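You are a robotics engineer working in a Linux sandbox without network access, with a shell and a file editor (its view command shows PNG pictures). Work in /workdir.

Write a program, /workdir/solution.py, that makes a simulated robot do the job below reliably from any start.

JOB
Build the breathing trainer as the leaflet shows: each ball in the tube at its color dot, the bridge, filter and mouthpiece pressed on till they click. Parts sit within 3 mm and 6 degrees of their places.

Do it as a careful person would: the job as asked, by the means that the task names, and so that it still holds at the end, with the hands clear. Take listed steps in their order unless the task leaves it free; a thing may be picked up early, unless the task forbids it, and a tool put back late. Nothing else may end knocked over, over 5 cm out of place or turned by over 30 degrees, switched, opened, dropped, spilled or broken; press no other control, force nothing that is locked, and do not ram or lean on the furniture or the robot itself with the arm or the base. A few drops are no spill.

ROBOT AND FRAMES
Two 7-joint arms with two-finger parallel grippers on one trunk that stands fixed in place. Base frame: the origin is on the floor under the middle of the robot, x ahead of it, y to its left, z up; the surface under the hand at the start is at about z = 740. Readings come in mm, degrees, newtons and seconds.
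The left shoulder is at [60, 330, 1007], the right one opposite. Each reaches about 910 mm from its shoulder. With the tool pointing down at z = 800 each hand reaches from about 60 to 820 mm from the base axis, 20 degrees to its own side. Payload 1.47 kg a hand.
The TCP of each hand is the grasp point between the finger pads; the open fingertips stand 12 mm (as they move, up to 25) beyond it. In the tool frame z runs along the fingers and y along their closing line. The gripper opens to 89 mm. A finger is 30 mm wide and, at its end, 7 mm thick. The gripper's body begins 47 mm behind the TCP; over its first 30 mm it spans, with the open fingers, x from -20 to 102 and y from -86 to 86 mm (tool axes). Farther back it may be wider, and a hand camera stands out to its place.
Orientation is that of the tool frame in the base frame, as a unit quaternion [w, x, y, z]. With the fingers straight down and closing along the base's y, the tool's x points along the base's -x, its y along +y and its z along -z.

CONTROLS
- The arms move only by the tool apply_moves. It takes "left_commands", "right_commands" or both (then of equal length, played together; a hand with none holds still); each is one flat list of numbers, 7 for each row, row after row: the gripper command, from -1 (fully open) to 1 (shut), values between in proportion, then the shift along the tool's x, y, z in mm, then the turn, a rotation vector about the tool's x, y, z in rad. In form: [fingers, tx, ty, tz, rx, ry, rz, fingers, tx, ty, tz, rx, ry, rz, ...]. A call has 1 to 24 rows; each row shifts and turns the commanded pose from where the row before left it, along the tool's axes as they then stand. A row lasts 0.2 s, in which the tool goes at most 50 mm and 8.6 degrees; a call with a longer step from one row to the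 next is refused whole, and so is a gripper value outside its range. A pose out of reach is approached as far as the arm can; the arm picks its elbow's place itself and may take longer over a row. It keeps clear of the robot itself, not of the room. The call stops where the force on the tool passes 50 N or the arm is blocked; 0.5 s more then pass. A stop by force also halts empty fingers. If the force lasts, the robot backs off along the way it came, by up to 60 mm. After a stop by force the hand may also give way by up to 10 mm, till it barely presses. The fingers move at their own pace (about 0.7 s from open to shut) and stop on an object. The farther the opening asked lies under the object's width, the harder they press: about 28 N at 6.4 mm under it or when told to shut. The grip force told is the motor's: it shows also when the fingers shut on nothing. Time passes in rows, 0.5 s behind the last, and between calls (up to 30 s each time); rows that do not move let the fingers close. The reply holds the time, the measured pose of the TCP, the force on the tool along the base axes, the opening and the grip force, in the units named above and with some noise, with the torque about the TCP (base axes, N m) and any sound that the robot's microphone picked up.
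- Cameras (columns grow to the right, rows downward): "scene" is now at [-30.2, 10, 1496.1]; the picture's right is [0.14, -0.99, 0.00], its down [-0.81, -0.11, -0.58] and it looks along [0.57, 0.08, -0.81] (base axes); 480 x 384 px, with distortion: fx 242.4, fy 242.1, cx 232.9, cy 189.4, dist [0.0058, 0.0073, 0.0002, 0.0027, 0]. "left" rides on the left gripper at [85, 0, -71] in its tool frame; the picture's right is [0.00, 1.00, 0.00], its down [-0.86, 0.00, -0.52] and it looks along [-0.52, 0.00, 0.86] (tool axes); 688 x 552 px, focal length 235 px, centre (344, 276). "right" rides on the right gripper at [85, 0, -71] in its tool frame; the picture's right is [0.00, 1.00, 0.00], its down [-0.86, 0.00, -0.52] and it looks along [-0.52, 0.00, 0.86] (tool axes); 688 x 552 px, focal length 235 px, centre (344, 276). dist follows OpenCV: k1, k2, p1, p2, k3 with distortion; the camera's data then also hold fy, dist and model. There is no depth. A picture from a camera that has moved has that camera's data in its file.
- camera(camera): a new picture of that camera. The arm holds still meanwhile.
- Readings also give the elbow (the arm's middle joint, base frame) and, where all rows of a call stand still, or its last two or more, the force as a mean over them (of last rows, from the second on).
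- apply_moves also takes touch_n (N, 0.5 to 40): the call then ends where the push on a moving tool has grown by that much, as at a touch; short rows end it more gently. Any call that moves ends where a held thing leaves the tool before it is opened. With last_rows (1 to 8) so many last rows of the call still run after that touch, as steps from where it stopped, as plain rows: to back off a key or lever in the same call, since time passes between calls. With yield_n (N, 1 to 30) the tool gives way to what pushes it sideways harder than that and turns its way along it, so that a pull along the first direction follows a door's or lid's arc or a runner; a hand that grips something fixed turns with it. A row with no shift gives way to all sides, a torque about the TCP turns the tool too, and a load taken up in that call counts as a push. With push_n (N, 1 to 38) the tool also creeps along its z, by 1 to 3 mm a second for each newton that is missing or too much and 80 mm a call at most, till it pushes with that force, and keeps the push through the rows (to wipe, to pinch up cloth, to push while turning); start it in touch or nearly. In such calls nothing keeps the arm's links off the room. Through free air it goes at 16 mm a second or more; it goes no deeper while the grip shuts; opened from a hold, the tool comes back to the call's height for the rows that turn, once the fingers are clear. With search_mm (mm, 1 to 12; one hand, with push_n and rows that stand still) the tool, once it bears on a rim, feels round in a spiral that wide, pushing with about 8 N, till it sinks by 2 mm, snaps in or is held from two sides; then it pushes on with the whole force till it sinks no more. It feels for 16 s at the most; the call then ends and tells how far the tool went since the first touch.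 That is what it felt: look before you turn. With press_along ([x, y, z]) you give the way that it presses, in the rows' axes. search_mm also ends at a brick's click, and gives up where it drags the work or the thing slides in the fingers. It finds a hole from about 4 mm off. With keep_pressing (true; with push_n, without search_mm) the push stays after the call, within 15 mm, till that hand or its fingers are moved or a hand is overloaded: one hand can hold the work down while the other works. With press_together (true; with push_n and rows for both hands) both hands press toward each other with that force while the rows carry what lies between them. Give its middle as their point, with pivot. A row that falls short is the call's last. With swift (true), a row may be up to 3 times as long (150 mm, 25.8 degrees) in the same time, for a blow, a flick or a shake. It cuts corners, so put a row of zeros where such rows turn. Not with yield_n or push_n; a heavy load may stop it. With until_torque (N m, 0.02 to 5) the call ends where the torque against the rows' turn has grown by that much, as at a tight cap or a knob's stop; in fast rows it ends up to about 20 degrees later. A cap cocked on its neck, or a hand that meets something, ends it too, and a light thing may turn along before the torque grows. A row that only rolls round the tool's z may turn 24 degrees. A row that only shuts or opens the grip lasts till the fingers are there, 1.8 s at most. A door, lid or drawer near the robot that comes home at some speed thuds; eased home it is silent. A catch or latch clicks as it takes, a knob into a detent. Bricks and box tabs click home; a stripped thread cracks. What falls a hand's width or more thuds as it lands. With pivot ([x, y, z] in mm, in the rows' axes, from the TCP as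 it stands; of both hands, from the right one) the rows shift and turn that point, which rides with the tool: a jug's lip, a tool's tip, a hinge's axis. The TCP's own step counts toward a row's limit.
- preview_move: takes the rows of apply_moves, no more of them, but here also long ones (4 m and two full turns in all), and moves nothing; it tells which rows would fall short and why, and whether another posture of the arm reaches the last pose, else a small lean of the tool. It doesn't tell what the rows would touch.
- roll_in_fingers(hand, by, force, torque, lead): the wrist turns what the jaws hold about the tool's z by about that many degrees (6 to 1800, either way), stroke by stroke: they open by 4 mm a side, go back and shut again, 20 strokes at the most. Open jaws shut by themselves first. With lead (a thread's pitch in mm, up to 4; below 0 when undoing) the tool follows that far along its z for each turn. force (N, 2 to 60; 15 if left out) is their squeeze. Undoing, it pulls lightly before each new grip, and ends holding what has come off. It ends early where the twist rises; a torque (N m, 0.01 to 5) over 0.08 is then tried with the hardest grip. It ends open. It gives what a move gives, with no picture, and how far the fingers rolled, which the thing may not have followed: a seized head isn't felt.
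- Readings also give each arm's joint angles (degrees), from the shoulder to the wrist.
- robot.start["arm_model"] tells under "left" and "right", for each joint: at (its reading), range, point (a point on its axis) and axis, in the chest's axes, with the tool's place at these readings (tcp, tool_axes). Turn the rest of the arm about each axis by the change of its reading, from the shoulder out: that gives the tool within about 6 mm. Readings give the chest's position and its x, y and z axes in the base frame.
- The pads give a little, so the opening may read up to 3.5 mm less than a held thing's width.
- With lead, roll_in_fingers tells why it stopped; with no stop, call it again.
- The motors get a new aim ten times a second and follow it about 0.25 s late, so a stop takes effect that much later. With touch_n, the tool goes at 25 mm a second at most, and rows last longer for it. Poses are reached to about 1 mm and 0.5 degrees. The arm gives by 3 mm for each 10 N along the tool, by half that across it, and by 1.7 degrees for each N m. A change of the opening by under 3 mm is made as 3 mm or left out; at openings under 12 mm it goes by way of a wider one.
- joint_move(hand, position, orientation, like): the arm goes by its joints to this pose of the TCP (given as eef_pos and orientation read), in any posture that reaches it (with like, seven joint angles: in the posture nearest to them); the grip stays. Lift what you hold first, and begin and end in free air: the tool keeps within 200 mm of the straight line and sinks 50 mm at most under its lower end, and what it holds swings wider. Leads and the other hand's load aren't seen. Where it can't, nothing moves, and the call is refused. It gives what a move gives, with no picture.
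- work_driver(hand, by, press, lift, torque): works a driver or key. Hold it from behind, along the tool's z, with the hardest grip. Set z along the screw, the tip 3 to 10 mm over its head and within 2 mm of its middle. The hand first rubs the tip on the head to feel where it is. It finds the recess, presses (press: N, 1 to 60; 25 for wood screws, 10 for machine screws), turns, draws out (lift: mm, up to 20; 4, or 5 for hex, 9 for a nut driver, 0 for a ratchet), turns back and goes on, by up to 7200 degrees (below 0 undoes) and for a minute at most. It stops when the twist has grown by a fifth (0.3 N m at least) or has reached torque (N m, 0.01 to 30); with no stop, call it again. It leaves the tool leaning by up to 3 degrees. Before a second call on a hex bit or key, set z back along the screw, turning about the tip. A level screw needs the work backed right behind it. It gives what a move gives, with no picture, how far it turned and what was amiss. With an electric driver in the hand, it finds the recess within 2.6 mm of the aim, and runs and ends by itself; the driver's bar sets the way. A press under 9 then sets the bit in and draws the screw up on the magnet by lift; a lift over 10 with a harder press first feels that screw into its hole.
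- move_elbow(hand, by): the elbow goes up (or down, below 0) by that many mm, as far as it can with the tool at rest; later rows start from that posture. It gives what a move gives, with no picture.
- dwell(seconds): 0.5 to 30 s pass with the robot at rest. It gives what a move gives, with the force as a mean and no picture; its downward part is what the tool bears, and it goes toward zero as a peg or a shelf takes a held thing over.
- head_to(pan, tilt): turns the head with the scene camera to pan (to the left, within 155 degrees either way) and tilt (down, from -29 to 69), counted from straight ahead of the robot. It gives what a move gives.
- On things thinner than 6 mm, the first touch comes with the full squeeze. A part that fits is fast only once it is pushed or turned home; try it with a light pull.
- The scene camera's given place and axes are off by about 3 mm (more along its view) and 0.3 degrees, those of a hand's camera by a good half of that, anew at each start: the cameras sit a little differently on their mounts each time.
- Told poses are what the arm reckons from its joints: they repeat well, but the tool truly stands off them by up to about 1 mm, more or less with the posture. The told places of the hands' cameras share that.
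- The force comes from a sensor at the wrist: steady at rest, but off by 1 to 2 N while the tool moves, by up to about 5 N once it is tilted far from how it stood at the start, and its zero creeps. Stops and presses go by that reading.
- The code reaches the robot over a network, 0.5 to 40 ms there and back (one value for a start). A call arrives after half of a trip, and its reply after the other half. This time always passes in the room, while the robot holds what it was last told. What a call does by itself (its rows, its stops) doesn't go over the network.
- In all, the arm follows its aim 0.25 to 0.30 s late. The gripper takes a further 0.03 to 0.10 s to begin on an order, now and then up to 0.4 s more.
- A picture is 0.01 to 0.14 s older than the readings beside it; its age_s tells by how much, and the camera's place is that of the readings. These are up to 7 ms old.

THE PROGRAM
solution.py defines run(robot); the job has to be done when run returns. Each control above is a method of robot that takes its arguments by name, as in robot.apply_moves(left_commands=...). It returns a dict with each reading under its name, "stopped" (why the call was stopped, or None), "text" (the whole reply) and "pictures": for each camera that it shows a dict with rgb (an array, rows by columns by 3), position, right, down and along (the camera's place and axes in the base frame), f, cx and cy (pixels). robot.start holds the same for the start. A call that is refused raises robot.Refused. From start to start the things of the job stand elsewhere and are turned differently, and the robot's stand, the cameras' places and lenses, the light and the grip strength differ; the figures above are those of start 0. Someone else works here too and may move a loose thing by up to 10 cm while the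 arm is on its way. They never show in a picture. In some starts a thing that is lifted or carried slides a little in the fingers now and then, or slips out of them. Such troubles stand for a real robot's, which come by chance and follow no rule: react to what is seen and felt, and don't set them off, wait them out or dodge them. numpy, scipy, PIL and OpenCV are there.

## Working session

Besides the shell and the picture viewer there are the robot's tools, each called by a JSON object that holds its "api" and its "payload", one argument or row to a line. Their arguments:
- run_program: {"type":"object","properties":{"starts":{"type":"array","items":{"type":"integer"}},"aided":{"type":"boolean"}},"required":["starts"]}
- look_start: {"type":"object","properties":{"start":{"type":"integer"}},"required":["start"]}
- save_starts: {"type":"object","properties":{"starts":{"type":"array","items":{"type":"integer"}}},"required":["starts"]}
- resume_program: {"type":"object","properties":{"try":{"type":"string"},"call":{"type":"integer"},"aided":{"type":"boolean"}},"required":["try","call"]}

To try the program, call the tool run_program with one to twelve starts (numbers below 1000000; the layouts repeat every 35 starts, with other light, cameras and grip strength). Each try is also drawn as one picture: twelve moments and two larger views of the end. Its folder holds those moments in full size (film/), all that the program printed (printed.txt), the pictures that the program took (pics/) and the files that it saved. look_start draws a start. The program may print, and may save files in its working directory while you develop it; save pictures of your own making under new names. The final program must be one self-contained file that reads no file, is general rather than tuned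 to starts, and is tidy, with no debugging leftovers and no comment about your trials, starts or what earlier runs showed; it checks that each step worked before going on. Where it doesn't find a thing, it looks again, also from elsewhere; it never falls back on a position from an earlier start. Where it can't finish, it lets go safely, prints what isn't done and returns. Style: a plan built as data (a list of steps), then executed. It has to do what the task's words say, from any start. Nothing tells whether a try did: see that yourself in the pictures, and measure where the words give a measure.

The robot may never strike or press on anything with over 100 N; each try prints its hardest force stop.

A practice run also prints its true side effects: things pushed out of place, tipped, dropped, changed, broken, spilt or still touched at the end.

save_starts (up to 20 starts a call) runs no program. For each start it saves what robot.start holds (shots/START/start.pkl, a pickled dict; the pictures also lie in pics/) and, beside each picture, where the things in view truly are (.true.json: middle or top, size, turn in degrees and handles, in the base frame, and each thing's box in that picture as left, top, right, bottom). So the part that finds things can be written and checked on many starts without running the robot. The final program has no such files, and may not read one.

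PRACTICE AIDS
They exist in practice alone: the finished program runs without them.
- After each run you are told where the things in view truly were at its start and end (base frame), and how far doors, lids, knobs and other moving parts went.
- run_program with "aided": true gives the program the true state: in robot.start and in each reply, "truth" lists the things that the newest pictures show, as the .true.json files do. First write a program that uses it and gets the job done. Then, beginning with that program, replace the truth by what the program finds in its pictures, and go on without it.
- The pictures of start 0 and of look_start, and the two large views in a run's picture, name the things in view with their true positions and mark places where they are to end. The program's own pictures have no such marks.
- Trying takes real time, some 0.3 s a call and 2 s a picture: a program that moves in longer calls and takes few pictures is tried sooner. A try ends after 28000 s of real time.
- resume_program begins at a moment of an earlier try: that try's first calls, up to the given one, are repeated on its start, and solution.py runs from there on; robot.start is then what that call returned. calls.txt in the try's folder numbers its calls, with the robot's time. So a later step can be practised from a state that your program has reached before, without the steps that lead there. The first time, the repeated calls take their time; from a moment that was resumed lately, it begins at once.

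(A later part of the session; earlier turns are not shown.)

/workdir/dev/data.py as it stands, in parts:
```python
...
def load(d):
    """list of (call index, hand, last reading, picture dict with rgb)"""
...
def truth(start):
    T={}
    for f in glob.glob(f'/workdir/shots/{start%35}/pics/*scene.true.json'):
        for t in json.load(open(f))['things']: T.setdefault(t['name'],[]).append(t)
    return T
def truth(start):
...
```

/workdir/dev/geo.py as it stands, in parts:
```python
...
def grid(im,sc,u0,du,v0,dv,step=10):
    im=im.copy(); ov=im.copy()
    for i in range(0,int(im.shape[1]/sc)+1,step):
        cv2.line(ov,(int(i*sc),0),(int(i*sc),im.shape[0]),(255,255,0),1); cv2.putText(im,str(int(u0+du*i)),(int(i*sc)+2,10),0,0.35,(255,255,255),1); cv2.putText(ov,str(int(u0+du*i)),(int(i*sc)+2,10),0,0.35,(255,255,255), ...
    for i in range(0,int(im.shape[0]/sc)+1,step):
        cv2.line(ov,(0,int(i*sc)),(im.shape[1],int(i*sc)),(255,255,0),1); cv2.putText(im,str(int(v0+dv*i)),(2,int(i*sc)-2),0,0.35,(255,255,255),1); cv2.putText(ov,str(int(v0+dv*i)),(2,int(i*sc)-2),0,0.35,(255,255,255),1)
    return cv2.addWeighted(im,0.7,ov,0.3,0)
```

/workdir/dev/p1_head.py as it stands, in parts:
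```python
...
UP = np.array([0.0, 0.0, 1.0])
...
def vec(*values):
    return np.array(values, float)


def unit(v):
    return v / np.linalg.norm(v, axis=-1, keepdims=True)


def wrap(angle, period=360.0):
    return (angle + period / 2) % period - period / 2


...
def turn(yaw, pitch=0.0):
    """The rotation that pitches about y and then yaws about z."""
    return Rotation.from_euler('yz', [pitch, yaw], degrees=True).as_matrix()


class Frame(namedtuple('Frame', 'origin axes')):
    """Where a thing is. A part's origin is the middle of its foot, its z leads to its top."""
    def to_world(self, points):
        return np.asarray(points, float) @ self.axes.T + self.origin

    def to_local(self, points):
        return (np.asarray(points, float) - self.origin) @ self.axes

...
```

```bash
cd /workdir; cat > dev/p2_vision.py <<'E'


# ------------------------------------------------------------------ pictures

Colour = namedtuple('Colour', 'hue spread faint full')
COLOURS = {
    'red': Colour(-151, 22, 0.35, 0.8),
    'yellow': Colour(156, 13, 0.35, 0.7),
    'green': Colour(90, 25, 0.2, 0.55),
    'blue': Colour(-16, 28, 0.12, 0.35),
    'teal': Colour(8, 16, 0.08, 0.26),
}
SHARP, SOFT = 0.0, 1.8      # blur of the cues in pixels: for measuring, for searching


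def ramp(value, low, high):
    return np.clip((value - low) / (high - low), 0, 1)


def blur(image, sigma):
    return cv2.GaussianBlur(image, (0, 0), sigma) if sigma else image


def slope(image, dx, dy):
    return cv2.Sobel(image, -1, dx, dy, scale=1 / 8 if dx + dy == 1 else 1 / 4)


def without_cast(rgb):
    """The picture with its greys made grey."""
    rgb = rgb.astype(np.float32)
    top = rgb.max(2)
    greys = rgb[(top > 60) & (top < 250) & (rgb.min(2) > 0.6 * top)]
    if not len(greys):
        return rgb
    return rgb / np.median(greys / greys.mean(1, keepdims=True), axis=0)


class View:
    """A picture, the frame of its camera (x right, y down) and maps of cues drawn from it.

    A plain cue tells how well a pixel fits a colour. The cues 'edge' and 'line' have
    a direction, kept as the cosine and sine of twice the angle of their normal.
    """

    def __init__(self, picture, origin):
        self.camera = Frame(np.asarray(origin, float), np.array(
            [picture['right'], picture['down'], picture['along']], float).T)
        self.focal = vec(picture['f'], picture.get('fy', picture['f']))
        self.centre = vec(picture['cx'], picture['cy'])
        rgb = picture['rgb']
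        if 'dist' in picture:
            lens = np.diag([*self.focal, 1])
            lens[:2, 2] = self.centre
            rgb = cv2.undistort(rgb, lens, np.array(picture['dist'], float))
        self.rgb = without_cast(rgb)
        self.clear = np.ones(rgb.shape[:2], np.float32)
        self.maps = {}

    def pixels(self, seen):
        """Pixels of points given in the camera's frame."""
        uv = seen[..., :2] / np.maximum(seen[..., 2:], 1) * self.focal + self.centre
        return np.clip(uv, -1e4, 1e4).astype(np.float32)

    def project(self, points):
        return self.pixels(self.camera.to_local(points))

    def hide(self, points):
        """Leave out what lies behind the hull of these points."""
        hull = cv2.convexHull(self.project(points).round().astype(np.int32))
        cv2.fillConvexPoly(self.clear, hull, 0)
        cv2.polylines(self.clear, [hull], True, 0, 5)

    @staticmethod
    def sample(image, uv):
        flat = uv.reshape(-1, 2)
        rows = np.concatenate([flat, np.zeros((-len(flat) % 1024, 2), np.float32)])
        values = cv2.remap(image, rows.reshape(-1, 1024, 2), None, cv2.INTER_LINEAR)
        return values.reshape(len(rows), -1)[:len(flat)].reshape(uv.shape[:-1] + image.shape[2:])

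    def cue(self, name, sigma=SHARP):
        if (name, sigma) not in self.maps:
            if sigma:
                image = blur(self.cue(name), sigma)
                image = image * sigma if image.ndim == 3 else image
            elif name in COLOURS:
                image = self._colour(COLOURS[name])
            else:
                image = getattr(self, '_' + name)()
            self.maps[name, sigma] = image.astype(np.float32)
        return self.maps[name, sigma]

    def _chroma(self):
        red, green, blue = cv2.split(blur(self.rgb, 0.6))
        grey = (red + green + blue) / 3 + 8
        return np.dstack([(blue - red) / grey, 1.15 * (green - (red + blue) / 2) / grey])

    def _tint(self):
        return np.linalg.norm(self.cue('chroma'), axis=2)

    def _light(self):
        return np.log(self.rgb.mean(2) + 12)

    def _colour(self, colour):
        chroma = self.cue('chroma')
        off = wrap(np.degrees(np.arctan2(chroma[..., 1], chroma[..., 0])) - colour.hue)
        return ramp(self.cue('tint'), colour.faint, colour.full) * np.exp(-(off / colour.spread) ** 4)

    def _white(self):
        light = self.cue('light')
        return ramp(light - blur(light, 14), -0.1, 0.2) * ramp(self.cue('tint'), 0.25, 0.15)

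    def _black(self):
        return ramp(self.rgb.max(2), 110, 50)

    def _edge(self):
        image = blur(self.rgb, 0.6)
        gx, gy = slope(image, 1, 0), slope(image, 0, 1)
        xx, yy, xy = (gx * gx).mean(2), (gy * gy).mean(2), (gx * gy).mean(2)
        return self._levelled(xx - yy, 2 * xy, xx + yy, 4.0 ** 2)

    def _line(self):
        image = blur(self.cue('light'), 0.7)
        xx, yy, xy = slope(image, 2, 0), slope(image, 0, 2), slope(image, 1, 1)
        spread = np.hypot(xx - yy, 2 * xy) + 1e-6
        flank = np.hypot(slope(image, 1, 0), slope(image, 0, 1))
        trough = np.clip(np.minimum(xx + yy, spread) - 0.5 * flank, 0, None)
        return self._levelled((xx - yy) / spread * trough, 2 * xy / spread * trough, trough, 0.03)

    @staticmethod
    def _levelled(cosine, sine, strength, noise):
        """Scale a directed cue so that faint and strong marks count nearly alike."""
        level = blur(cv2.dilate(strength, np.ones((5, 5), np.uint8)), 1.5) + noise
        return np.dstack([cosine / level, sine / level])


# ------------------------------------------------------------------ shapes and their matching

Marks = namedtuple('Marks', 'cue weight points tangents faces radii')


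def marks(cue, weight, points, tangents=0, faces=0, radii=0):
    """Points of a thing where a cue should show (or, with a weight below 0, should not).

    A point shows when one of its two faces looks at the camera. One with radii lies on
    an axis and is swung out to the outline of the oval with these radii round it.
    """
    points = np.array(points, float).reshape(-1, 3)
    n = len(points)
    return Marks(cue, np.full(n, weight / n), points, np.zeros((n, 3)) + tangents,
                 np.zeros((n, 2, 3)) + faces, np.zeros((n, 2)) + radii)


def ring(cue, weight, radius, z, at=(0, 0), cap=None, count=20):
    """A circle or oval round z. With cap it lies on a solid: on the rim of a face that
    looks up (1) or down (-1), or on the bare wall (0)."""
    angle = (np.arange(count) + 0.5) * 2 * np.pi / count
    out = np.stack([np.cos(angle), np.sin(angle), 0 * angle], 1)
    scale = np.append(np.zeros(2) + radius, 0)
    faces = 0 if cap is None else np.stack([out, out * (cap == 0) + cap * UP], 1)
    return marks(cue, weight, out * scale + (*at, z), np.cross(UP, out) * scale, faces)


def flanks(cue, weight, radius, low, high, at=(0, 0), count=6):
    """The two outlines of a round or oval wall."""
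    points = [(*at, z) for z in np.linspace(low, high, count) for _ in range(2)]
    return marks(cue, weight, points, UP, radii=np.tile([[1], [-1]], (count, 1)) * radius)


def stroke(cue, weight, start, end, count=6, faces=0):
    return marks(cue, weight, np.linspace(start, end, count), vec(*end) - start, faces)


def outline(cue, weight, half, z, cap=None, gap=14):
    """The four sides of a rectangle round z; cap as for a ring."""
    sides = []
    for out in np.array([(1, 0, 0), (0, 1, 0), (-1, 0, 0), (0, -1, 0)]):
        middle, reach = out * (*half, 0) + z * UP, np.cross(UP, out) * (*half, 0) * 0.85
        faces = 0 if cap is None else [out, out * (cap == 0) + cap * UP]
        count = max(4, round(2 * np.linalg.norm(reach) / gap))
        sides.append(stroke(cue, weight / 4, middle - reach, middle + reach, count, faces))
    return sides


class Shape:
    """All the marks of a thing. A spherical one turns its z to whichever camera sees it."""

    def __init__(self, *groups, spherical=False):
        self.spherical = spherical
        self.cues = np.concatenate([[g.cue] * len(g.points) for g in groups])
        self.weight, self.points, self.tangents, self.faces, self.radii = (
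            np.concatenate(column).astype(np.float32) for column in list(zip(*groups))[1:])

    def placed(self, view, origins, axes):
        """Pixels, directions and visibility of the marks, for each of many placings."""
        if self.spherical:
            z = unit(view.camera.origin - origins)
            x = unit(np.cross(view.camera.axes[:, 1], z))
            axes = np.stack([x, np.cross(z, x), z], -1)
        eye = np.einsum('ni,nij->nj', view.camera.origin - origins, axes).astype(np.float32)
        points = np.tile(self.points, (len(eye), 1, 1))
        shown = np.ones(points.shape[:2], bool)
        swung = self.radii[:, 0] != 0
        if swung.any():
            radii = self.radii[swung]
            toward = (eye[:, None, :2] - self.points[swung, :2]) / abs(radii)
            far = np.linalg.norm(toward, axis=-1, keepdims=True).clip(1, None)
            aside = toward[..., ::-1] * (-1, 1) * np.sign(radii) * np.sqrt(far ** 2 - 1)
            points[:, swung, :2] += (toward + aside) / far ** 2 * abs(radii)
            shown[:, swung] = far[..., 0] > 1.5
        facing = [eye @ f.T >= (f * self.points).sum(1) for f in self.faces.swapaxes(0, 1)]
        to_camera = (axes.swapaxes(1, 2) @ view.camera.axes).astype(np.float32)
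        seen = points @ to_camera + view.camera.to_local(origins).astype(np.float32)[:, None]
        along = self.tangents @ to_camera
        run = along[..., :2] * seen[..., 2:] - seen[..., :2] * along[..., 2:]
        uv = view.pixels(seen)
        return uv, run, (shown & (facing[0] | facing[1])) * view.sample(view.clear, uv)

    def evidence(self, view, origins, axes, sigma):
        """What speaks for each placing in one view, and the most that could."""
        uv, run, shown = self.placed(view, origins, axes)
        answer = np.zeros(shown.shape, np.float32)
        for cue in set(self.cues):
            own = self.cues == cue
            value = view.sample(view.cue(cue, sigma), uv[:, own])
            if value.ndim == 3:
                x, y = run[:, own, 0], run[:, own, 1]
                value = (value[..., 0] * (y * y - x * x) - value[..., 1] * 2 * x * y) / (x * x + y * y + 1e-6)
            answer[:, own] = value
        return (answer * shown) @ self.weight, shown @ self.weight.clip(0, None)

    def score(self, views, origins, axes, sigma=SHARP):
        """How well the views show the thing at each placing: 0 not at all, 1 perfectly."""
        scores = []
        for i in range(0, len(origins), 4000):
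            got, most = np.sum([self.evidence(view, origins[i:i + 4000], axes[i:i + 4000], sigma)
                                for view in views], axis=0)
            scores.append(got / np.maximum(most + 0.05, 0.45 * self.weight.clip(0, None).sum()))
        return np.concatenate(scores)

    def rate(self, views, frame):
        return float(self.score(views, frame.origin[None], frame.axes[None])[0])


Match = namedtuple('Match', 'frame score')


def fit(shape, views, guess, leeway, axes=np.eye(3), pivot=(0, 0, 0), trust=0.004, rough=True):
    """Improve a guess by sampling ever closer round the best placings.

    leeway holds how far the guess may be off: three shifts along the given axes and
    three turns about them, at the thing's point pivot. trust draws the fit to the guess.
    """
    leeway = np.array(leeway, float)
    free = leeway > 0
    hub = guess.to_world(pivot)

    def placings(samples):
        steps = np.zeros((len(samples), 6))
        steps[:, free] = samples * leeway[free]
        turned = Rotation.from_rotvec(steps[:, 3:] @ axes.T, degrees=True).as_matrix() @ guess.axes
        return hub + steps[:, :3] @ axes.T - turned @ vec(*pivot), turned

    chance = np.random.default_rng(0)
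    mean, spread = np.zeros(free.sum()), np.eye(free.sum())
    for sigma in [SOFT] * 4 * rough + [SHARP] * (4 + len(mean)):
        samples = chance.multivariate_normal(mean, spread, 50 * len(mean))
        samples[0] = mean
        merit = shape.score(views, *placings(samples), sigma) - trust * (samples ** 2).sum(1)
        best = samples[np.argsort(-merit)[:7 * len(mean)]]
        shares = np.linspace(1, 0.2, len(best))
        mean = np.average(best, axis=0, weights=shares)
        spread = 0.8 * np.cov(best.T, aweights=shares).reshape(spread.shape) + 0.2 * spread
    frame = Frame(*(each[0] for each in placings(mean[None])))
    return Match(frame, shape.rate(views, frame))
E
cat > dev/lab.py <<'E'
# offline bench: loads the solution parts into one namespace
import sys,glob,os
sys.path.insert(0,'/workdir/dev')
from data import *
def dbg(*a): pass
for _f in sorted(glob.glob('/workdir/dev/p[0-9]_*.py')): exec(compile(open(_f).read(),_f,'exec'))
np.set_printoptions(suppress=True,linewidth=200,precision=2)
CAM_AXES=np.array([[0,1,0],[-0.856,0,-0.517],[-0.517,0,0.856]]).T
def overlay(view,items,centre=None,size=120,sc=4,base=None):
    """items: [(shape,frame)] -> zoomed picture, turned 180"""
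    if centre is None:
        uv=items[0][0].placed(view,items[0][1].origin[None],items[0][1].axes[None])[0][0]; centre=(uv.min(0)+uv.max(0))/2
    c=np.round(centre).astype(int); o=c-size//2
    src=view.rgb if base is None else base
    src=src*(0.6+0.4*view.clear[...,None])
    im=cv2.warpAffine(np.clip(src,0,255).astype(np.uint8),np.array([[sc,0,-o[0]*sc],[0,sc,-o[1]*sc]],float),(int(size*sc),int(size*sc)),flags=cv2.INTER_CUBIC)
    for sh,fr in items:
        uv,run,shown=[a[0] for a in sh.placed(view,fr.origin[None],fr.axes[None])]
        for p,s,cue,w in zip(uv,shown,sh.cues,sh.weight):
            if s>0.5: cv2.circle(im,tuple(np.round((p-o)*sc*16).astype(int).tolist()),20,(255,0,255) if cue in('edge','line') else (0,255,0) if w>0 else (255,80,0),-1,cv2.LINE_AA,4)
    return np.ascontiguousarray(im[::-1,::-1])
def sheet(ims,cols,out='/tmp/m.png',labels=None):
    h,w=ims[0].shape[:2]; W=np.zeros((h*((len(ims)+cols-1)//cols),w*cols,3),np.uint8)
    for i,im in enumerate(ims):
        im=im.copy()
        if labels: cv2.putText(im,str(labels[i]),(3,14),0,0.45,(255,255,0),1,cv2.LINE_AA)
        W[i//cols*h:i//cols*h+h,i%cols*w:i%cols*w+w]=im
    Image.fromarray(W).save(out)
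E
python - <<'E'
import pickle,numpy as np
b,L=pickle.load(open('/workdir/runs/005_start0/log.pkl','rb'))
print(b,len(L))
from scipy.spatial.transform import Rotation as R
for h,r,p in L:
    Rt=R.from_quat(r[h+'_orientation'],scalar_first=True).as_matrix()
    print(h,r[h+'_eef_pos'],R.from_matrix(Rt).as_euler('xyz',degrees=True).round(),r[h+'_width'],(Rt.T@np.array([p['right'],p['down'],p['along']]).T).T.round(4).tolist()[1:])
print({k:v for k,v in p.items() if k!='rgb'})
E
```

```text
[508.  20. 809.] 29
right [508.3, 0.4, 999.5] [-180.   -0.  180.] 88.7 [[-0.8553, -0.0023, -0.5182], [-0.5182, 0.0009, 0.8553]]
right [508.4, -0.1, 920.5] [180.   0. 180.] 88.7 [[-0.856, -0.0003, -0.517], [-0.517, -0.0001, 0.856]]
right [468.0, 0.1, 839.5] [ 180.    0. -180.] 88.7 [[-0.8563, -0.001, -0.5165], [-0.5165, -0.001, 0.8563]]
right [467.5, -0.3, 920.0] [ 180.   -0. -180.] 88.7 [[-0.8554, -0.0009, -0.5179], [-0.5179, -0.0007, 0.8554]]
right [508.0, 0.2, 920.2] [-180.    0.  135.] 88.7 [[-0.8555, 0.0005, -0.5177], [-0.5178, 0.0003, 0.8555]]
right [488.2, 0.2, 920.7] [-180.   -0.   90.] 88.7 [[-0.8561, -0.0012, -0.5166], [-0.5166, -0.0006, 0.8561]]
right [487.8, -40.8, 919.9] [-180.    0.   90.] 88.7 [[-0.8565, -0.0007, -0.5162], [-0.5162, -0.0, 0.8565]]
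right [488.6, 0.9, 919.9] [180.   0.  45.] 88.7 [[-0.8562, -0.0009, -0.5166], [-0.5166, -0.0001, 0.8562]]
right [487.6, -0.4, 919.5] [-180.   -0.    0.] 88.7 [[-0.8559, -0.0023, -0.5171], [-0.5171, 0.0, 0.8559]]
right [447.9, -0.0, 1000.7] [-180.   -0.   -0.] 88.7 [[-0.8567, 0.0004, -0.5158], [-0.5158, -0.0013, 0.8567]]
right [487.7, 0.2, 920.1] [-180.   -0.  -90.] 88.7 [[-0.8555, -0.0001, -0.5178], [-0.5178, -0.0008, 0.8555]]
right [488.8, -0.0, 1000.2] [180.   0.  -0.] 88.7 [[-0.8564, 0.0004, -0.5164], [-0.5164, -0.0016, 0.8564]]
right [487.1, -0.3, 1000.5] [180.  -0.  90.] 88.7 [[-0.8562, 0.0009, -0.5165], [-0.5165, 0.0002, 0.8562]]
right [508.3, -0.0, 1000.3] [-180.    0. -180.] 88.7 [[-0.856, -0.0026, -0.5171], [-0.5171, 0.0001, 0.856]]
right [692.8, -94.4, 849.0] [-180.   20. -173.] 88.7 [[-0.8555, -0.0002, -0.518], [-0.518, -0.0017, 0.8554]]
left [507.3, 0.7, 999.9] [-180.    0.  180.] 88.7 [[-0.8553, -0.0007, -0.5181], [-0.5181, 0.0005, 0.8553]]
left [509.2, 0.6, 919.8] [180.   0. 180.] 88.7 [[-0.8555, 0.0004, -0.5176], [-0.5176, -0.0005, 0.8555]]
left [467.8, -1.3, 839.5] [-180.    0.  180.] 88.7 [[-0.8557, -0.0, -0.5175], [-0.5175, -0.0002, 0.8557]]
left [467.1, 0.8, 920.0] [-180.    0. -180.] 88.7 [[-0.855, -0.0011, -0.5187], [-0.5187, 0.0008, 0.855]]
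left [508.5, -0.5, 919.9] [ 180.   -0. -135.] 88.7 [[-0.8557, -0.0003, -0.5176], [-0.5176, -0.0011, 0.8556]]
left [488.3, 0.0, 920.0] [-180.   -0.  -90.] 88.7 [[-0.8561, 0.0026, -0.5168], [-0.5168, -0.0004, 0.8561]]
left [487.6, -39.3, 919.7] [-180.    0.  -90.] 88.7 [[-0.8552, 0.0004, -0.5182], [-0.5182, -0.0012, 0.8552]]
left [487.8, 0.3, 919.4] [180.   0. -45.] 88.7 [[-0.8565, -0.0003, -0.5161], [-0.5161, -0.0006, 0.8566]]
left [487.8, -1.3, 920.1] [180.  -0.  -0.] 88.7 [[-0.856, 0.001, -0.5171], [-0.5171, -0.0006, 0.856]]
left [448.0, -0.0, 1000.4] [180.  -0.   0.] 88.7 [[-0.8559, -0.0011, -0.5169], [-0.5169, -0.0025, 0.8559]]
left [487.9, 0.2, 919.6] [-180.   -0.   90.] 88.7 [[-0.8561, -0.0012, -0.5168], [-0.5169, -0.0009, 0.8561]]
left [487.6, -0.6, 1000.6] [-180.    0.   -0.] 88.7 [[-0.8562, -0.001, -0.5165], [-0.5165, -0.0014, 0.8562]]
left [487.9, 0.7, 999.1] [180.  -0. -90.] 88.7 [[-0.8556, 0.0, -0.5177], [-0.5177, 0.0004, 0.8556]]
left [508.4, -0.2, 1000.0] [ 180.   -0. -180.] 88.7 [[-0.8561, -0.0009, -0.517], [-0.517, 0.0002, 0.8561]]
{'position': array([ 4.2250e+02, -1.0000e-01,  1.0717e+03]), 'right': array([-3.4e-03,  1.0e+00,  7.0e-04]), 'down': array([0.8571, 0.0025, 0.5153]), 'along': array([ 0.5153,  0.0023, -0.8571]), 'f': 235.0, 'cx': 344.0, 'cy': 276.0, 'age_s': 0.032}
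```

```bash
cd /workdir; cat > dev/p3_shapes.py <<'E'


# ------------------------------------------------------------------ the robot's hand

FULL_OPENING = 88.7
CAMERA_MOUNT = Frame(vec(85, 0, -71), turn(0, -31.1) @ turn(90))


def fingertip_reach(opening):
    """How far the fingertips stand beyond the TCP."""
    return math.sqrt(55 ** 2 - (opening / 2 - 8.9) ** 2) - 30.0


def open_fingers():
    groups = []
    tip = fingertip_reach(FULL_OPENING)
    for side in (1, -1):
        pad, back = side * FULL_OPENING / 2, side * (FULL_OPENING / 2 + 7)
        groups += [
            stroke('edge', 0.12, (15, pad + side * 2.5, tip), (15, back - side, tip), 4),
            stroke('edge', 0.1, (15, back, tip - 2), (15, back, tip - 14)),
            stroke('edge', 0.1, (12, pad, tip - 1), (-12, pad, tip - 1)),
            stroke('edge', 0.1, (-15, pad, tip - 4), (-15, pad, tip - 30)),
            stroke('black', 0.1, (15, pad + side * 4, tip - 3), (15, pad + side * 4, tip - 30)),
        ]
    return Shape(*groups)


FINGERS = open_fingers()
E
cat > /tmp/t.py <<'E'
from lab import *
import pickle
def toolview(p):
    q=dict(p); q['right'],q['down'],q['along']=CAMERA_MOUNT.axes.T
    return View(q,CAMERA_MOUNT.origin)
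ims=[]
for s in (0,1,2):
    b,L=pickle.load(open(f'/workdir/runs/005_start{s}/log.pkl','rb'))
    for h in ('right','left'):
        V=[toolview(p) for hh,r,p in L if hh==h][:6]
        ms=[fit(FINGERS,[v],Frame(np.zeros(3),np.eye(3)),[2,2,2,0,0,0]) for v in V]
        o=np.array([m.frame.origin for m in ms])
        print(s,h,'cam axes',-np.median(o,0)@CAMERA_MOUNT.axes,'sd',o.std(0),[round(m.score,2) for m in ms])
        if s==0: ims+=[overlay(V[1],[(FINGERS,ms[1].frame)],c,110,4) for c in ((225,350),(462,350))]
sheet(ims,4)
E
cd dev; rm -f /tmp/m.png; time PYTHONPATH=. python /tmp/t.py
```

```text
Traceback (most recent call last):
  File "/tmp/t.py", line 1, in <module>
    from lab import *
  File "/workdir/dev/lab.py", line 6, in <module>
    for _f in sorted(glob.glob('/workdir/dev/p[0-9]_*.py')): exec(compile(open(_f).read(),_f,'exec'))
                                                             ~~~~^^^^^^^^^^^^^^^^^^^^^^^^^^^^^^^^^^^^
  File "/workdir/dev/p1_head.py", line 9, in <module>
    import cv2
ModuleNotFoundError: No module named 'cv2'

real	0m0.119s
user	0m0.174s
sys	0m0.020s
```

View /tmp/m.png

```text
The path /tmp/m.png does not exist. Please provide a valid path.
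```

```bash
cd /workdir; echo $PYTHONPATH; cat > dev/py <<'E'
#!/bin/bash
cd /workdir; rm -f /tmp/m.png; PYTHONPATH=/workdir/dev:$PYTHONPATH OMP_NUM_THREADS=1 OPENBLAS_NUM_THREADS=1 exec python "$@"
E
chmod +x dev/py; time dev/py /tmp/t.py
```

```text
0 right cam axes [2.06 1.54 3.16] sd [0.06 0.04 0.31] [0.71, 0.59, 0.67, 0.62, 0.72, 0.7]
0 left cam axes [-0.72 -1.78  4.38] sd [0.02 0.03 0.26] [0.66, 0.61, 0.66, 0.65, 0.69, 0.67]
1 right cam axes [1.75 1.18 3.73] sd [0.07 0.06 0.08] [0.73, 0.6, 0.68, 0.66, 0.71, 0.64]
1 left cam axes [ 0.36 -0.8   4.98] sd [0.08 0.04 0.5 ] [0.72, 0.57, 0.67, 0.59, 0.71, 0.69]
2 right cam axes [-0.   -0.7   0.34] sd [0.01 0.01 0.38] [0.69, 0.6, 0.71, 0.67, 0.66, 0.68]
2 left cam axes [ 0.19 -0.45  4.53] sd [0.02 0.01 0.03] [0.72, 0.63, 0.72, 0.68, 0.68, 0.71]
real	0m7.022s
user	0m6.599s
sys	0m0.383s
```

View /tmp/m.png

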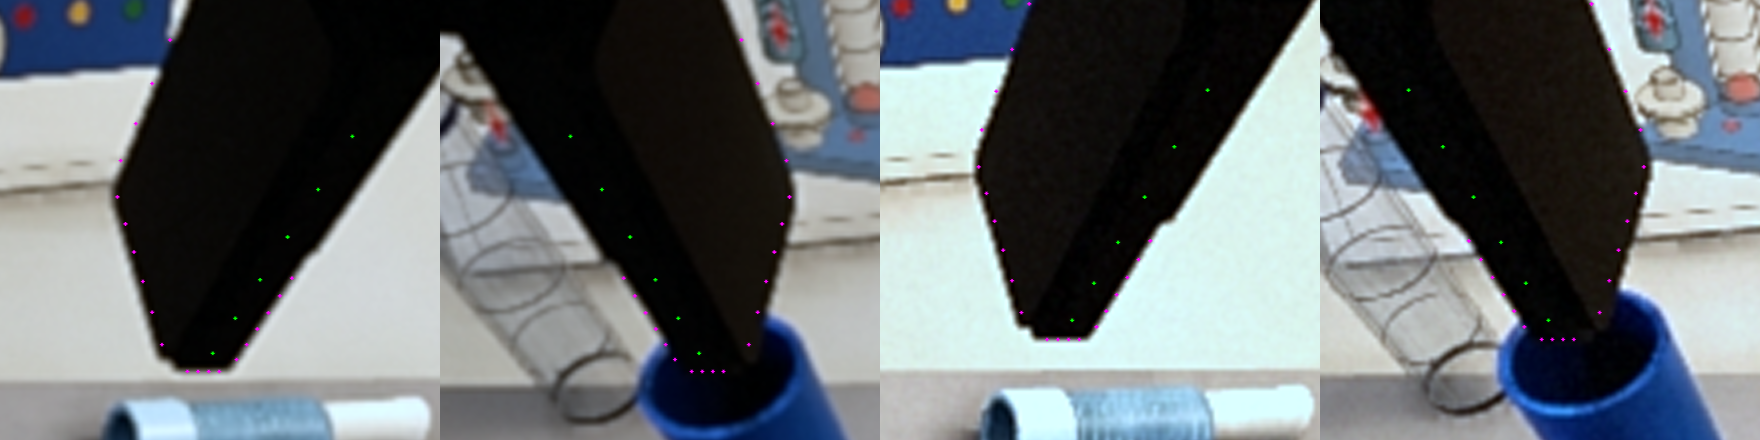

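```bash
cd /workdir; cat > /tmp/bundle.py <<'E'
from lab import *
import pickle
from scipy.optimize import least_squares
def dots(r=6.25):
    g=[]
    for c,y in (('red',17),('yellow',-17),('green',-51)):
        g+=[ring('edge',0.25,r,16,(-10,y),count=24),ring(c,0.08,3,16,(-10,y),count=6)]
    return Shape(*g)
D=dots()
res={}
for s in (0,1,2):
    b,L=pickle.load(open(f'/workdir/runs/005_start{s}/log.pkl','rb'))
    for h in ('right','left'):
        obs=[]
        for hh,r,p in L:
            if hh!=h: continue
            cam=np.array([p['right'],p['down'],p['along']]).T
            tool=Frame(np.array(r[h+'_eef_pos']),cam@CAMERA_MOUNT.axes.T)
            v=View(p,tool.to_world(CAMERA_MOUNT.origin))
            v.clear[455:]=0
            for sd in (1,-1):
                v.hide(tool.to_world([(x,sd*y,z) for x in(-15,15) for y,z in ((44,13),(52,13),(44,-50),(95,-50),(70,-20))]))
            g=Frame(vec(b[0],b[1],749),np.eye(3))
            if D.placed(v,g.origin[None],g.axes[None])[2].mean()<0.99: continue
            m=fit(D,[v],g,[3,3,2,0,0,.7],trust=0.0003,pivot=(-10,-17,16))
            if m.score<0.6: continue
            P=m.frame.to_world([(-10,17,16),(-10,-17,16),(-10,-51,16)])
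            obs.append((tool,v,v.project(P).astype(float),m))
        def resid(x,rot=False):
            out=[]
            F=Frame(vec(b[0]+x[0],b[1]+x[1],749+x[2]),turn(x[3])); P=F.to_world([(-10,17,16),(-10,-17,16),(-10,-51,16)])
            for tool,v,uv,m in obs:
                A=v.camera.axes@Rotation.from_rotvec(x[7:10],degrees=True).as_matrix()
                q=(P-v.camera.origin-tool.axes@x[4:7])@A
                out+=list(((q[:,:2]/q[:,2:]*235+[343.5,275.5]-uv)*q[:,2:]/235).ravel())
            return np.array(out+[x[2]*0.5]+list(x[7:10]*1.0))
        r=least_squares(resid,np.zeros(10),loss='soft_l1',f_scale=0.3)
        # effective offset at the fingers
        eff=r.x[4:7]+CAMERA_MOUNT.axes@np.cross(np.radians(r.x[7:10]),[0,15,110])
        print(s,h,len(obs),'base',r.x[:4],'mount(tool)',r.x[4:7],'rot',r.x[7:],'eff',eff,'rms',r.fun.std().round(2),'score',np.mean([o[3].score for o in obs]).round(2))
        res[s,h]=r.x
pickle.dump(res,open('/tmp/bundle.pkl','wb'))
E
time dev/py /tmp/bundle.py
```

```text
0 right 14 base [ 0.51 -0.27 -0.03 -0.2 ] mount(tool) [-1.45  1.77 -0.76] rot [-0.03  0.05  0.15] eff [-1.49  1.83 -0.79] rms 0.17 score 0.76
0 left 14 base [ 0.51 -0.21  0.01 -0.04] mount(tool) [ 1.35 -1.4   2.68] rot [-0.24  0.17 -0.04] eff [ 1.   -1.06  2.39] rms 0.19 score 0.71
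1 right 14 base [ 0.38 -0.22  0.01 -0.17] mount(tool) [-0.62  1.79  0.06] rot [-0.35 -0.1   0.19] eff [-1.16  1.56 -0.37] rms 0.35 score 0.78
1 left 14 base [ 0.03  0.25  0.04 -0.34] mount(tool) [0.52 1.75 1.64] rot [-0.26 -0.3   0.03] eff [0.13 1.16 1.33] rms 0.22 score 0.78
2 right 14 base [ 0.16  0.27 -0.02 -0.03] mount(tool) [ 2.19  0.01 -2.39] rot [ 0.02 -0.04  0.06] eff [ 2.21 -0.08 -2.37] rms 0.12 score 0.78
2 left 14 base [-0.13  0.57  0.    0.02] mount(tool) [ 0.16 -0.13  0.79] rot [-0.23  0.06  0.03] eff [-0.19 -0.03  0.51] rms 0.17 score 0.79
real	0m16.873s
user	0m16.051s
sys	0m0.778s
```

```bash
cd /workdir; sed -i "s/self.centre = vec(picture\['cx'\], picture\['cy'\])/self.centre = vec(picture['cx'], picture['cy']) - 0.5/" dev/p2_vision.py; cat > /tmp/t.py <<'E'
from lab import *
import pickle
res=pickle.load(open('/tmp/bundle.pkl','rb'))
I=Frame(np.zeros(3),np.eye(3))
def toolview(p,off):
    q=dict(p); q['right'],q['down'],q['along']=CAMERA_MOUNT.axes.T
    return View(q,CAMERA_MOUNT.origin+off)
pad=44.35
edges={'tipz':lambda s,d:stroke('edge',1,(15,s*(pad+3),12+d),(15,s*(pad+6),12+d),4),
 'backy':lambda s,d:stroke('edge',1,(15,s*(pad+7+d),10),(15,s*(pad+7+d),0)),
 'padz':lambda s,d:stroke('edge',1,(12,s*pad,11+d),(-12,s*pad,11+d)),
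 'padx':lambda s,d:stroke('edge',1,(-15-d,s*pad,7),(-15-d,s*pad,-18))}
ds=np.arange(-3,3,.1)
for s in (0,1,2):
    b,L=pickle.load(open(f'/workdir/runs/005_start{s}/log.pkl','rb'))
    for h in ('right','left'):
        x=res[s,h]; eff=x[4:7]+CAMERA_MOUNT.axes@np.cross(np.radians(x[7:10]),[0,15,110])
        V=[toolview(p,eff) for hh,r,p in L if hh==h][:8]
        o={}
        for k,e in edges.items():
            b=[]
            for sd in (1,-1):
                sc=np.array([Shape(e(sd,d)).rate(V,I) for d in ds]); w=np.clip(sc-0.7*sc.max(),0,None); b.append(float(round((w*ds).sum()/w.sum(),2)))
            o[k]=b
        print(s,h,o)
E
dev/py /tmp/t.py
```

```text
0 right {'tipz': [-1.4, -1.94], 'backy': [0.94, 1.19], 'padz': [-1.62, -1.97], 'padx': [-1.92, -1.96]}
0 left {'tipz': [-0.72, -1.24], 'backy': [1.15, 1.31], 'padz': [-0.69, -1.63], 'padx': [-1.48, -2.32]}
1 right {'tipz': [-1.14, -1.15], 'backy': [1.26, 1.33], 'padz': [-1.68, -1.52], 'padx': [-2.2, -1.9]}
1 left {'tipz': [-1.28, -1.26], 'backy': [2.48, 0.36], 'padz': [-2.92, 0.21], 'padx': [-2.97, 0.17]}
2 right {'tipz': [-1.24, -1.84], 'backy': [1.3, 1.1], 'padz': [-1.86, -1.46], 'padx': [-2.13, -1.39]}
2 left {'tipz': [-1.46, -1.8], 'backy': [1.29, 1.22], 'padz': [-1.51, -1.95], 'padx': [-1.76, -1.73]}
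```

```bash
cd /workdir; cat > dev/p3_shapes.py <<'E'


# ------------------------------------------------------------------ the robot's hand

FULL_OPENING = 88.7
CAMERA_MOUNT = Frame(vec(85, 0, -71), turn(0, -31.1) @ turn(90))


def fingertip_reach(opening):
    """How far the fingertips stand beyond the TCP."""
    return math.sqrt(55 ** 2 - (opening / 2 - 8.9) ** 2) - 30.0


def block(first, second, gap=7):
    """Points that fill the body between two rectangles (z, x from, x to, y from, y to)."""
    points = []
    for z, *sides in np.linspace(first, second, 2 + int(abs(first[0] - second[0]) / gap)):
        xs, ys = (np.linspace(a, b, 2 + int(abs(b - a) / gap)) for a, b in (sides[:2], sides[2:]))
        points += [(x, y, z) for x in xs for y in ys]
    return np.array(points)


@lru_cache
def hand_blocks(opening):
    """The hand in the tool frame: what its camera sees of it, and the rest."""
    tip, pad = fingertip_reach(opening), opening / 2
    finger = [block((tip, -15, 15, pad, pad + 8), (tip - 37, -15, 15, pad, pad + 8), 4),
              block((tip - 15, -13, 13, pad + 7, pad + 14), (tip - 48, -13, 13, pad + 7, pad + 14)),
              block((tip - 42, -18, 18, pad + 4, pad + 17), (-70, -18, 18, pad + 4, pad + 42))]
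    in_sight = finger + [part * (1, -1, 1) for part in finger]
    in_sight.append(block((-47, -20, 20, -52, 52), (-80, -30, 30, -52, 52), 10))
    return in_sight, [block((-80, -58, 35, -52, 52), (-150, -58, 40, -45, 45), 14),
                      block((-150, -48, 48, -48, 48), (-290, -55, 55, -55, 55), 24),
                      block((-74, 85, 102, -25, 25), (-97, 30, 113, -25, 25), 10)]


def open_fingers():
    """The outlines of the fully open fingers, by which a hand's camera is gauged."""
    groups = []
    for side in (1, -1):
        pad = side * FULL_OPENING / 2
        groups += [
            stroke('edge', 0.12, (15, pad + side * 3, 10.65), (15, pad + side * 6.5, 10.65), 4),
            stroke('edge', 0.1, (15, pad + side * 8.2, 9), (15, pad + side * 8.2, -1)),
            stroke('edge', 0.1, (12, pad, 9.4), (-11, pad, 9.4)),
            stroke('edge', 0.1, (-13.15, pad, 6), (-13.15, pad, -18)),
            stroke('black', 0.1, (15, pad + side * 4, 7), (15, pad + side * 4, -18))]
    return Shape(*groups)


FINGERS = open_fingers()
E
cat >> dev/lab.py <<'E'
I0=Frame(np.zeros(3),np.eye(3))
def toolview(p):
    q=dict(p); q['right'],q['down'],q['along']=CAMERA_MOUNT.axes.T
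    return View(q,CAMERA_MOUNT.origin)
def gauge(pics): return -fit(FINGERS,[toolview(p) for p in pics],I0,[2,2,2,0,0,0]).frame.origin
def mkview(h,r,p,off):
    cam=np.array([p['right'],p['down'],p['along']]).T
    tool=Frame(np.array(r[h+'_eef_pos']),cam@CAMERA_MOUNT.axes.T)
    v=View(p,tool.to_world(CAMERA_MOUNT.origin+off)); v.tool=tool; v.hand=h; v.width=r[h+'_width']
    for b in hand_blocks(round(r[h+'_width']))[0]: v.hide(tool.to_world(b))
    return v
import pickle
def views5(s,h):
    b,L=pickle.load(open(f'/workdir/runs/005_start{s}/log.pkl','rb')); L=[x for x in L if x[0]==h]
    off=gauge([p for _,_,p in L[:4]]); return Frame(vec(b[0],b[1],749),np.eye(3)),[mkview(*x,off) for x in L]
def views8(s):
    log,P=load(f'/workdir/runs/008_start{s}'); out={}
    for h in ('left','right'):
        L=[x[1:] for x in P if x[1]==h]; off=gauge([p for _,_,p in L[:2]]); out[h]=[mkview(*x,off) for x in L]; out[h+'off']=off
    out['scene']=View(P[0][3],P[0][3]['position']); return out
S8=(36,38,40,44,46,59,62,64,66,68)
E
cat > /tmp/t.py <<'E'
from lab import *
offs=[]
for s in S8:
    V=views8(s); offs+=[V['leftoff'],V['rightoff']]
print(np.mean(offs,0),np.std(offs,0))
V=views8(36); T=truth(36)['breathing trainer leaflet'][0]
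def ortho(v,F,sc=1.5):
    a,b=np.meshgrid(np.arange(230,-230,-1/sc),np.arange(300,-20,-1/sc))
    uv=v.project(F.to_world(np.stack([0*a,a,b],-1)))
    return v.sample(v.rgb,uv),v.sample(v.clear,uv)
best=[]
vs=[V['left'][2],V['right'][2],V['left'][1]]
for t in range(8,36,2):
  for d in range(-104,-80,2):
    A=turn(T['yaw']+90); F=Frame(vec(*T['centre'][:2],740)+A[:,0]*d,A@turn(0,t))
    (a,ma),(b,mb)=ortho(vs[0],F,.5),ortho(vs[1],F,.5); m=(ma*mb)>.99
    best.append((np.corrcoef(a[m].mean(1),b[m].mean(1))[0,1],t,d))
best.sort(reverse=True); print(best[:4])
_,t,d=best[0]; F=Frame(vec(*T['centre'][:2],740)+A[:,0]*d,A@turn(0,t))
from geo import grid
Image.fromarray(np.hstack([grid(np.clip(ortho(v,F,1.9)[0],0,255).astype(np.uint8),1.9,230,-1,300,-1,20) for v in (V['scene'],V['right'][2])])).save('/tmp/m.png')
E
time dev/py /tmp/t.py
```

```text
[ 0.42  0.16 -0.43] [1.33 0.69 1.47]
[(np.float64(0.9318699694926608), 30, -98), (np.float64(0.931391885484047), 32, -104), (np.float64(0.9313577288393329), 30, -100), (np.float64(0.9295266471720155), 32, -102)]
real	0m11.204s
user	0m10.872s
sys	0m0.259s
```

View /tmp/m.png

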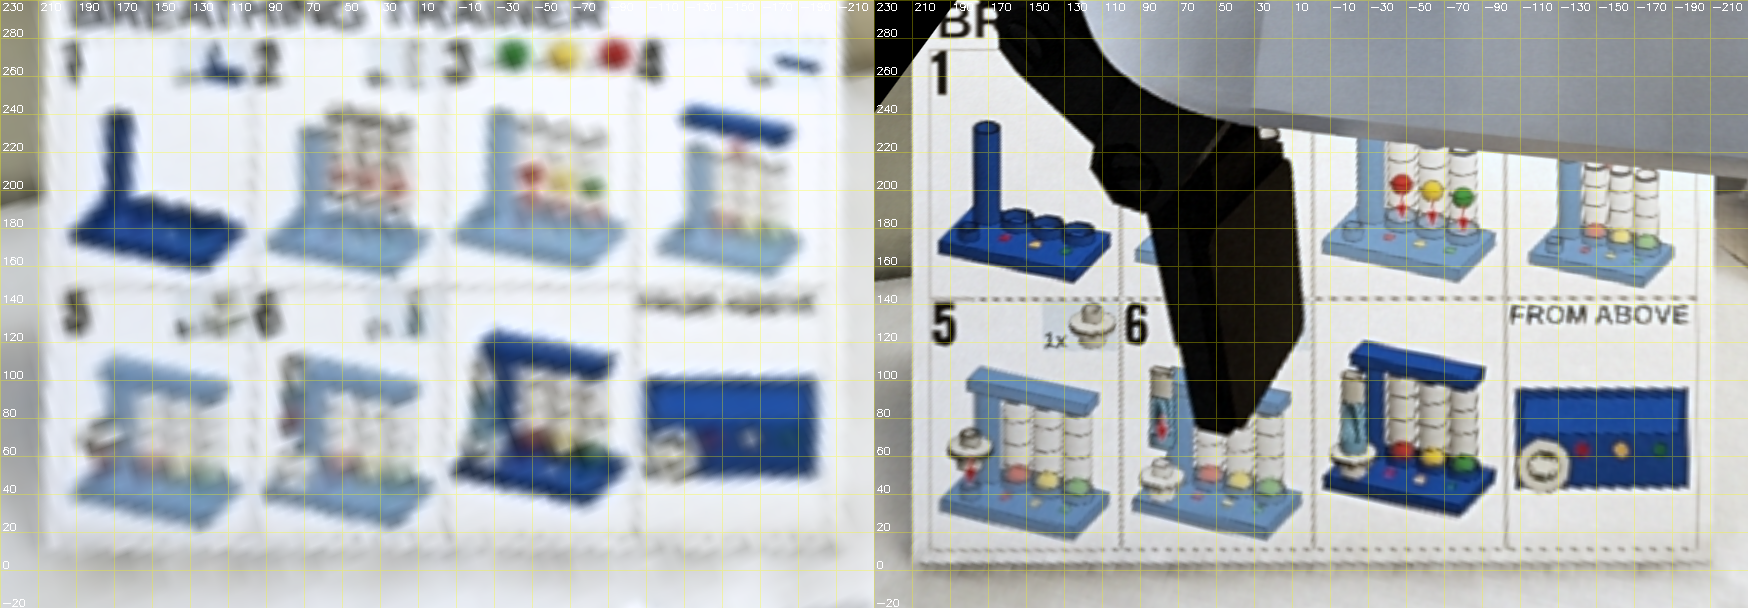

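```bash
cd /workdir; cat >> dev/p3_shapes.py <<'E'


# ------------------------------------------------------------------ the kit

TABLE_Z, BOARD_Z = 740.0, 749.0
BOARD_HALF = (135, 260)
DOT_X, SOCKET_X = -10, 20           # in the base's frame: x away from its front, y to its left
SLOTS = (17, -17, -51)              # y of the three dots and sockets, from the column on
COLUMN, PORT = (20, 51), (-24, 51)
PLATE_HALF, PLATE_Z, SOCKET_Z, PORT_Z, COLUMN_Z = (44, 76), 16.0, 26.0, 28.0, 121.0
BALL_COLOURS = ('red', 'yellow', 'green')
LEAFLET_HALF, LEAFLET_RISE, LEAFLET_LEAN = 210, 306, 30


def base_shape():
    groups = outline('edge', 0.12, PLATE_HALF, PLATE_Z) + outline('blue', 0.15, (39, 71), PLATE_Z, gap=25)
    groups += outline('blue', -0.25, (54, 86), 0, cap=0, gap=25)
    for y in SLOTS:
        groups += [ring('edge', 0.13, 6.25, PLATE_Z, (DOT_X, y), count=16),
                   ring('warm', 0.07, 2.5, PLATE_Z, (DOT_X, y), count=4),
                   ring('edge', 0.03, 16.5, SOCKET_Z, (SOCKET_X, y), count=12)]
    return Shape(*groups, ring('edge', 0.04, 10.5, PORT_Z, PORT, count=12),
                 flanks('edge', 0.04, 14, 50, 115, COLUMN), flanks('blue', 0.08, 9, 50, 115, COLUMN))


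def tube_shape():
    return Shape(ring('line', 0.25, 14, 1.5, count=24), ring('line', 0.25, 14, 103.5, count=24),
                 *[ring('line', 0.1, 14, z, count=16) for z in (26.25, 52.5, 78.75)],
                 flanks('line', 0.1, 13.7, 8, 97, count=8), flanks('edge', 0.1, 14, 8, 97, count=8))


def ball_shape(colour):
    return Shape(ring('edge', 0.4, 11, 0), ring(colour, 0.3, 8.5, 0, count=10),
                 ring(colour, 0.3, 4, 0, count=5), ring(colour, -0.7, 14.5, 0, count=12), spherical=True)


def bridge_shape():
    return Shape(*outline('edge', 0.4, (16, 68), 21, cap=1, gap=8), *outline('edge', 0.2, (16, 68), 9, cap=-1),
                 *outline('blue', 0.4, (11, 63), 19), *outline('blue', -0.5, (27, 79), 15))


def filter_shape():
    return Shape(ring('edge', 0.3, 23, 27, cap=1, count=32), ring('edge', 0.12, 23, 17, cap=-1, count=32),
                 ring('edge', 0.1, 10.5, 39, cap=1), ring('edge', 0.12, 8.5, 39),
                 ring('white', 0.36, 18, 27, count=12), ring('white', -0.25, 31, 22, count=16))


def mouthpiece_shape():
    return Shape(flanks('edge', 0.12, 13.5, 2, 15, count=4), flanks('edge', 0.14, 11.5, 24, 54),
                 flanks('edge', 0.14, (7.5, 13), 62, 83, count=5),
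                 ring('edge', 0.1, 13.5, 0, cap=-1), ring('edge', 0.08, 13.5, 17, cap=1),
                 ring('edge', 0.08, 11.5, 57, cap=1), ring('edge', 0.12, (7.5, 13), 85, cap=1),
                 flanks('teal', 0.2, 7, 22, 52), flanks('teal', 0.12, 9, 5, 13, count=3),
                 flanks('teal', -0.2, 18, 5, 52), stroke('teal', -0.15, (0, 0, 70), (0, 0, 82), 3),
                 stroke('white', 0.06, (0, 0, 66), (0, 0, 80), 3))


def leaflet_shape():
    """The leaflet by its blue prints; its origin is the middle of its lower edge."""
    def on_face(spots):
        return [(0, y, rise) for y, rise in spots] @ turn(0, LEAFLET_LEAN).T
    prints = [(y + dy, rise) for dy in (-22, 0, 22) for y, rise in (
        (150, 170), (50, 170), (-50, 170), (-148, 167), (150, 33), (50, 33), (-50, 44), (-150, 85))]
    gaps = [(y, rise) for y in (-200, -100, 0, 100, 200) for rise in (20, 80, 145, 215)]
    gaps += [(y, rise) for y in (-150, -50, 50, 150) for rise in (8, 140)]
    return Shape(marks('blue', 1, on_face(prints + [(170, 210), (-60, 106), (-150, 230), (-175, 52)])),
                 marks('blue', -1, on_face(gaps)))


BASE, LEAFLET = base_shape(), leaflet_shape()
E
python - <<'E'
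import re
p='/workdir/dev/p2_vision.py'; s=open(p).read()
s=s.replace("""    def _white(self):""","""    def _warm(self):
        return self.cue('red') + self.cue('yellow') + self.cue('green')

    def _white(self):""")
open(p,'w').write(s)
E
cat > /tmp/t.py <<'E'
from lab import *
ims=[]
TUBE,BR,FI,MO=tube_shape(),bridge_shape(),filter_shape(),mouthpiece_shape()
s=2; T=truth(s)
B,V=views5(s,'left'); B2,V2=views5(s,'right')
def best(sh,VV,F,n=2,size=None):
    c=F.to_world(sh.points.mean(0))
    o=sorted(VV,key=lambda v:np.linalg.norm(v.camera.origin-c)+1e4*(1-sh.placed(v,F.origin[None],F.axes[None])[2][0][~sh.faces.any((1,2))].mean()>0.02))
    out=[]
    for v in o[:n]:
        uv=sh.placed(v,F.origin[None],F.axes[None])[0][0]; sz=int(np.ptp(uv,axis=0).max()*1.1)
        out.append(cv2.resize(overlay(v,[(sh,F)],size=sz,sc=450/sz),(450,450)))
    return out
m=fit(BASE,V,B,[2,2,1,0,0,1]); print(m.frame.origin,m.frame.yaw,m.score); ims+=best(BASE,V,m.frame)
t=T['air tube'][0]; m=fit(TUBE,V,Frame(vec(*t['centre'][:2],749),np.eye(3)),[2,2,2,0,0,0]); print(t['centre'],m.frame.origin,m.score); ims+=best(TUBE,V,m.frame)
t=T['top bridge'][0]; m=fit(BR,V,Frame(vec(*t['centre'][:2],749),turn(t['yaw']+90)),[2,2,2,0,0,2]); print(t['centre'],t['yaw'],m.frame.origin,m.frame.yaw,m.score); ims+=best(BR,V,m.frame)
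t=T['air filter'][0]; m=fit(FI,V2,Frame(vec(*t['centre'][:2],749),np.eye(3)),[2,2,2,0,0,0]); print(t['centre'],m.frame.origin,m.score); ims+=best(FI,V2,m.frame)
t=T['hose mouthpiece'][0]; print(t)
c=[]
for y in range(0,360,30):
  for r in (0,60,120):
    A=turn(y,90)@turn(r); c.append(fit(MO,V2[:6]+V2[-1:],Frame(vec(*t['centre'])-A[:,2]*42,A),[4,4,3,6,6,15],axes=A if 0 else np.eye(3),pivot=(0,0,42))) if MO.score(V2[:6]+V2[-1:],(vec(*t['centre'])-A[:,2]*42)[None],A[None],SOFT)[0]>0.2 else 0
m=max(c,key=lambda m:m.score); m=fit(MO,V2,m.frame,[2,2,2,3,3,30],axes=m.frame.axes,pivot=(0,0,42)); print(m.frame.to_world((0,0,42)),m.frame.axes,m.score); ims+=best(MO,V2,m.frame,4)
sheet(ims,4)
E
time dev/py /tmp/t.py
```

```text
[457.89 -29.36 747.39] 0.2560377736582069 0.7445615530014038
[534.0, 66.0, 801.0] [534.73  68.02 746.88] 0.25267788767814636
[351.0, 36.0, 759.0] -100.0 [349.76  37.28 745.94] -9.82554322881947 0.7621895670890808
[410.0, -160.0, 768.0] [ 409.99 -160.04  746.75] 0.6301185488700867
{'name': 'hose mouthpiece', 'centre': [533.0, -205.0, 762.0], 'size': [27.0, 27.0, 85.0], 'yaw': 110.0, 'tilt': 91, 'foot_top_z': [748.0, 777.0], 'box': [93, 250, 147, 277]}
[ 533.93 -206.76  764.36] [[-0.91 -0.26 -0.34]
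 [-0.3  -0.16  0.94]
 [-0.29  0.95  0.07]] 0.5032983422279358
real	0m12.887s
user	0m11.714s
sys	0m1.136s
```

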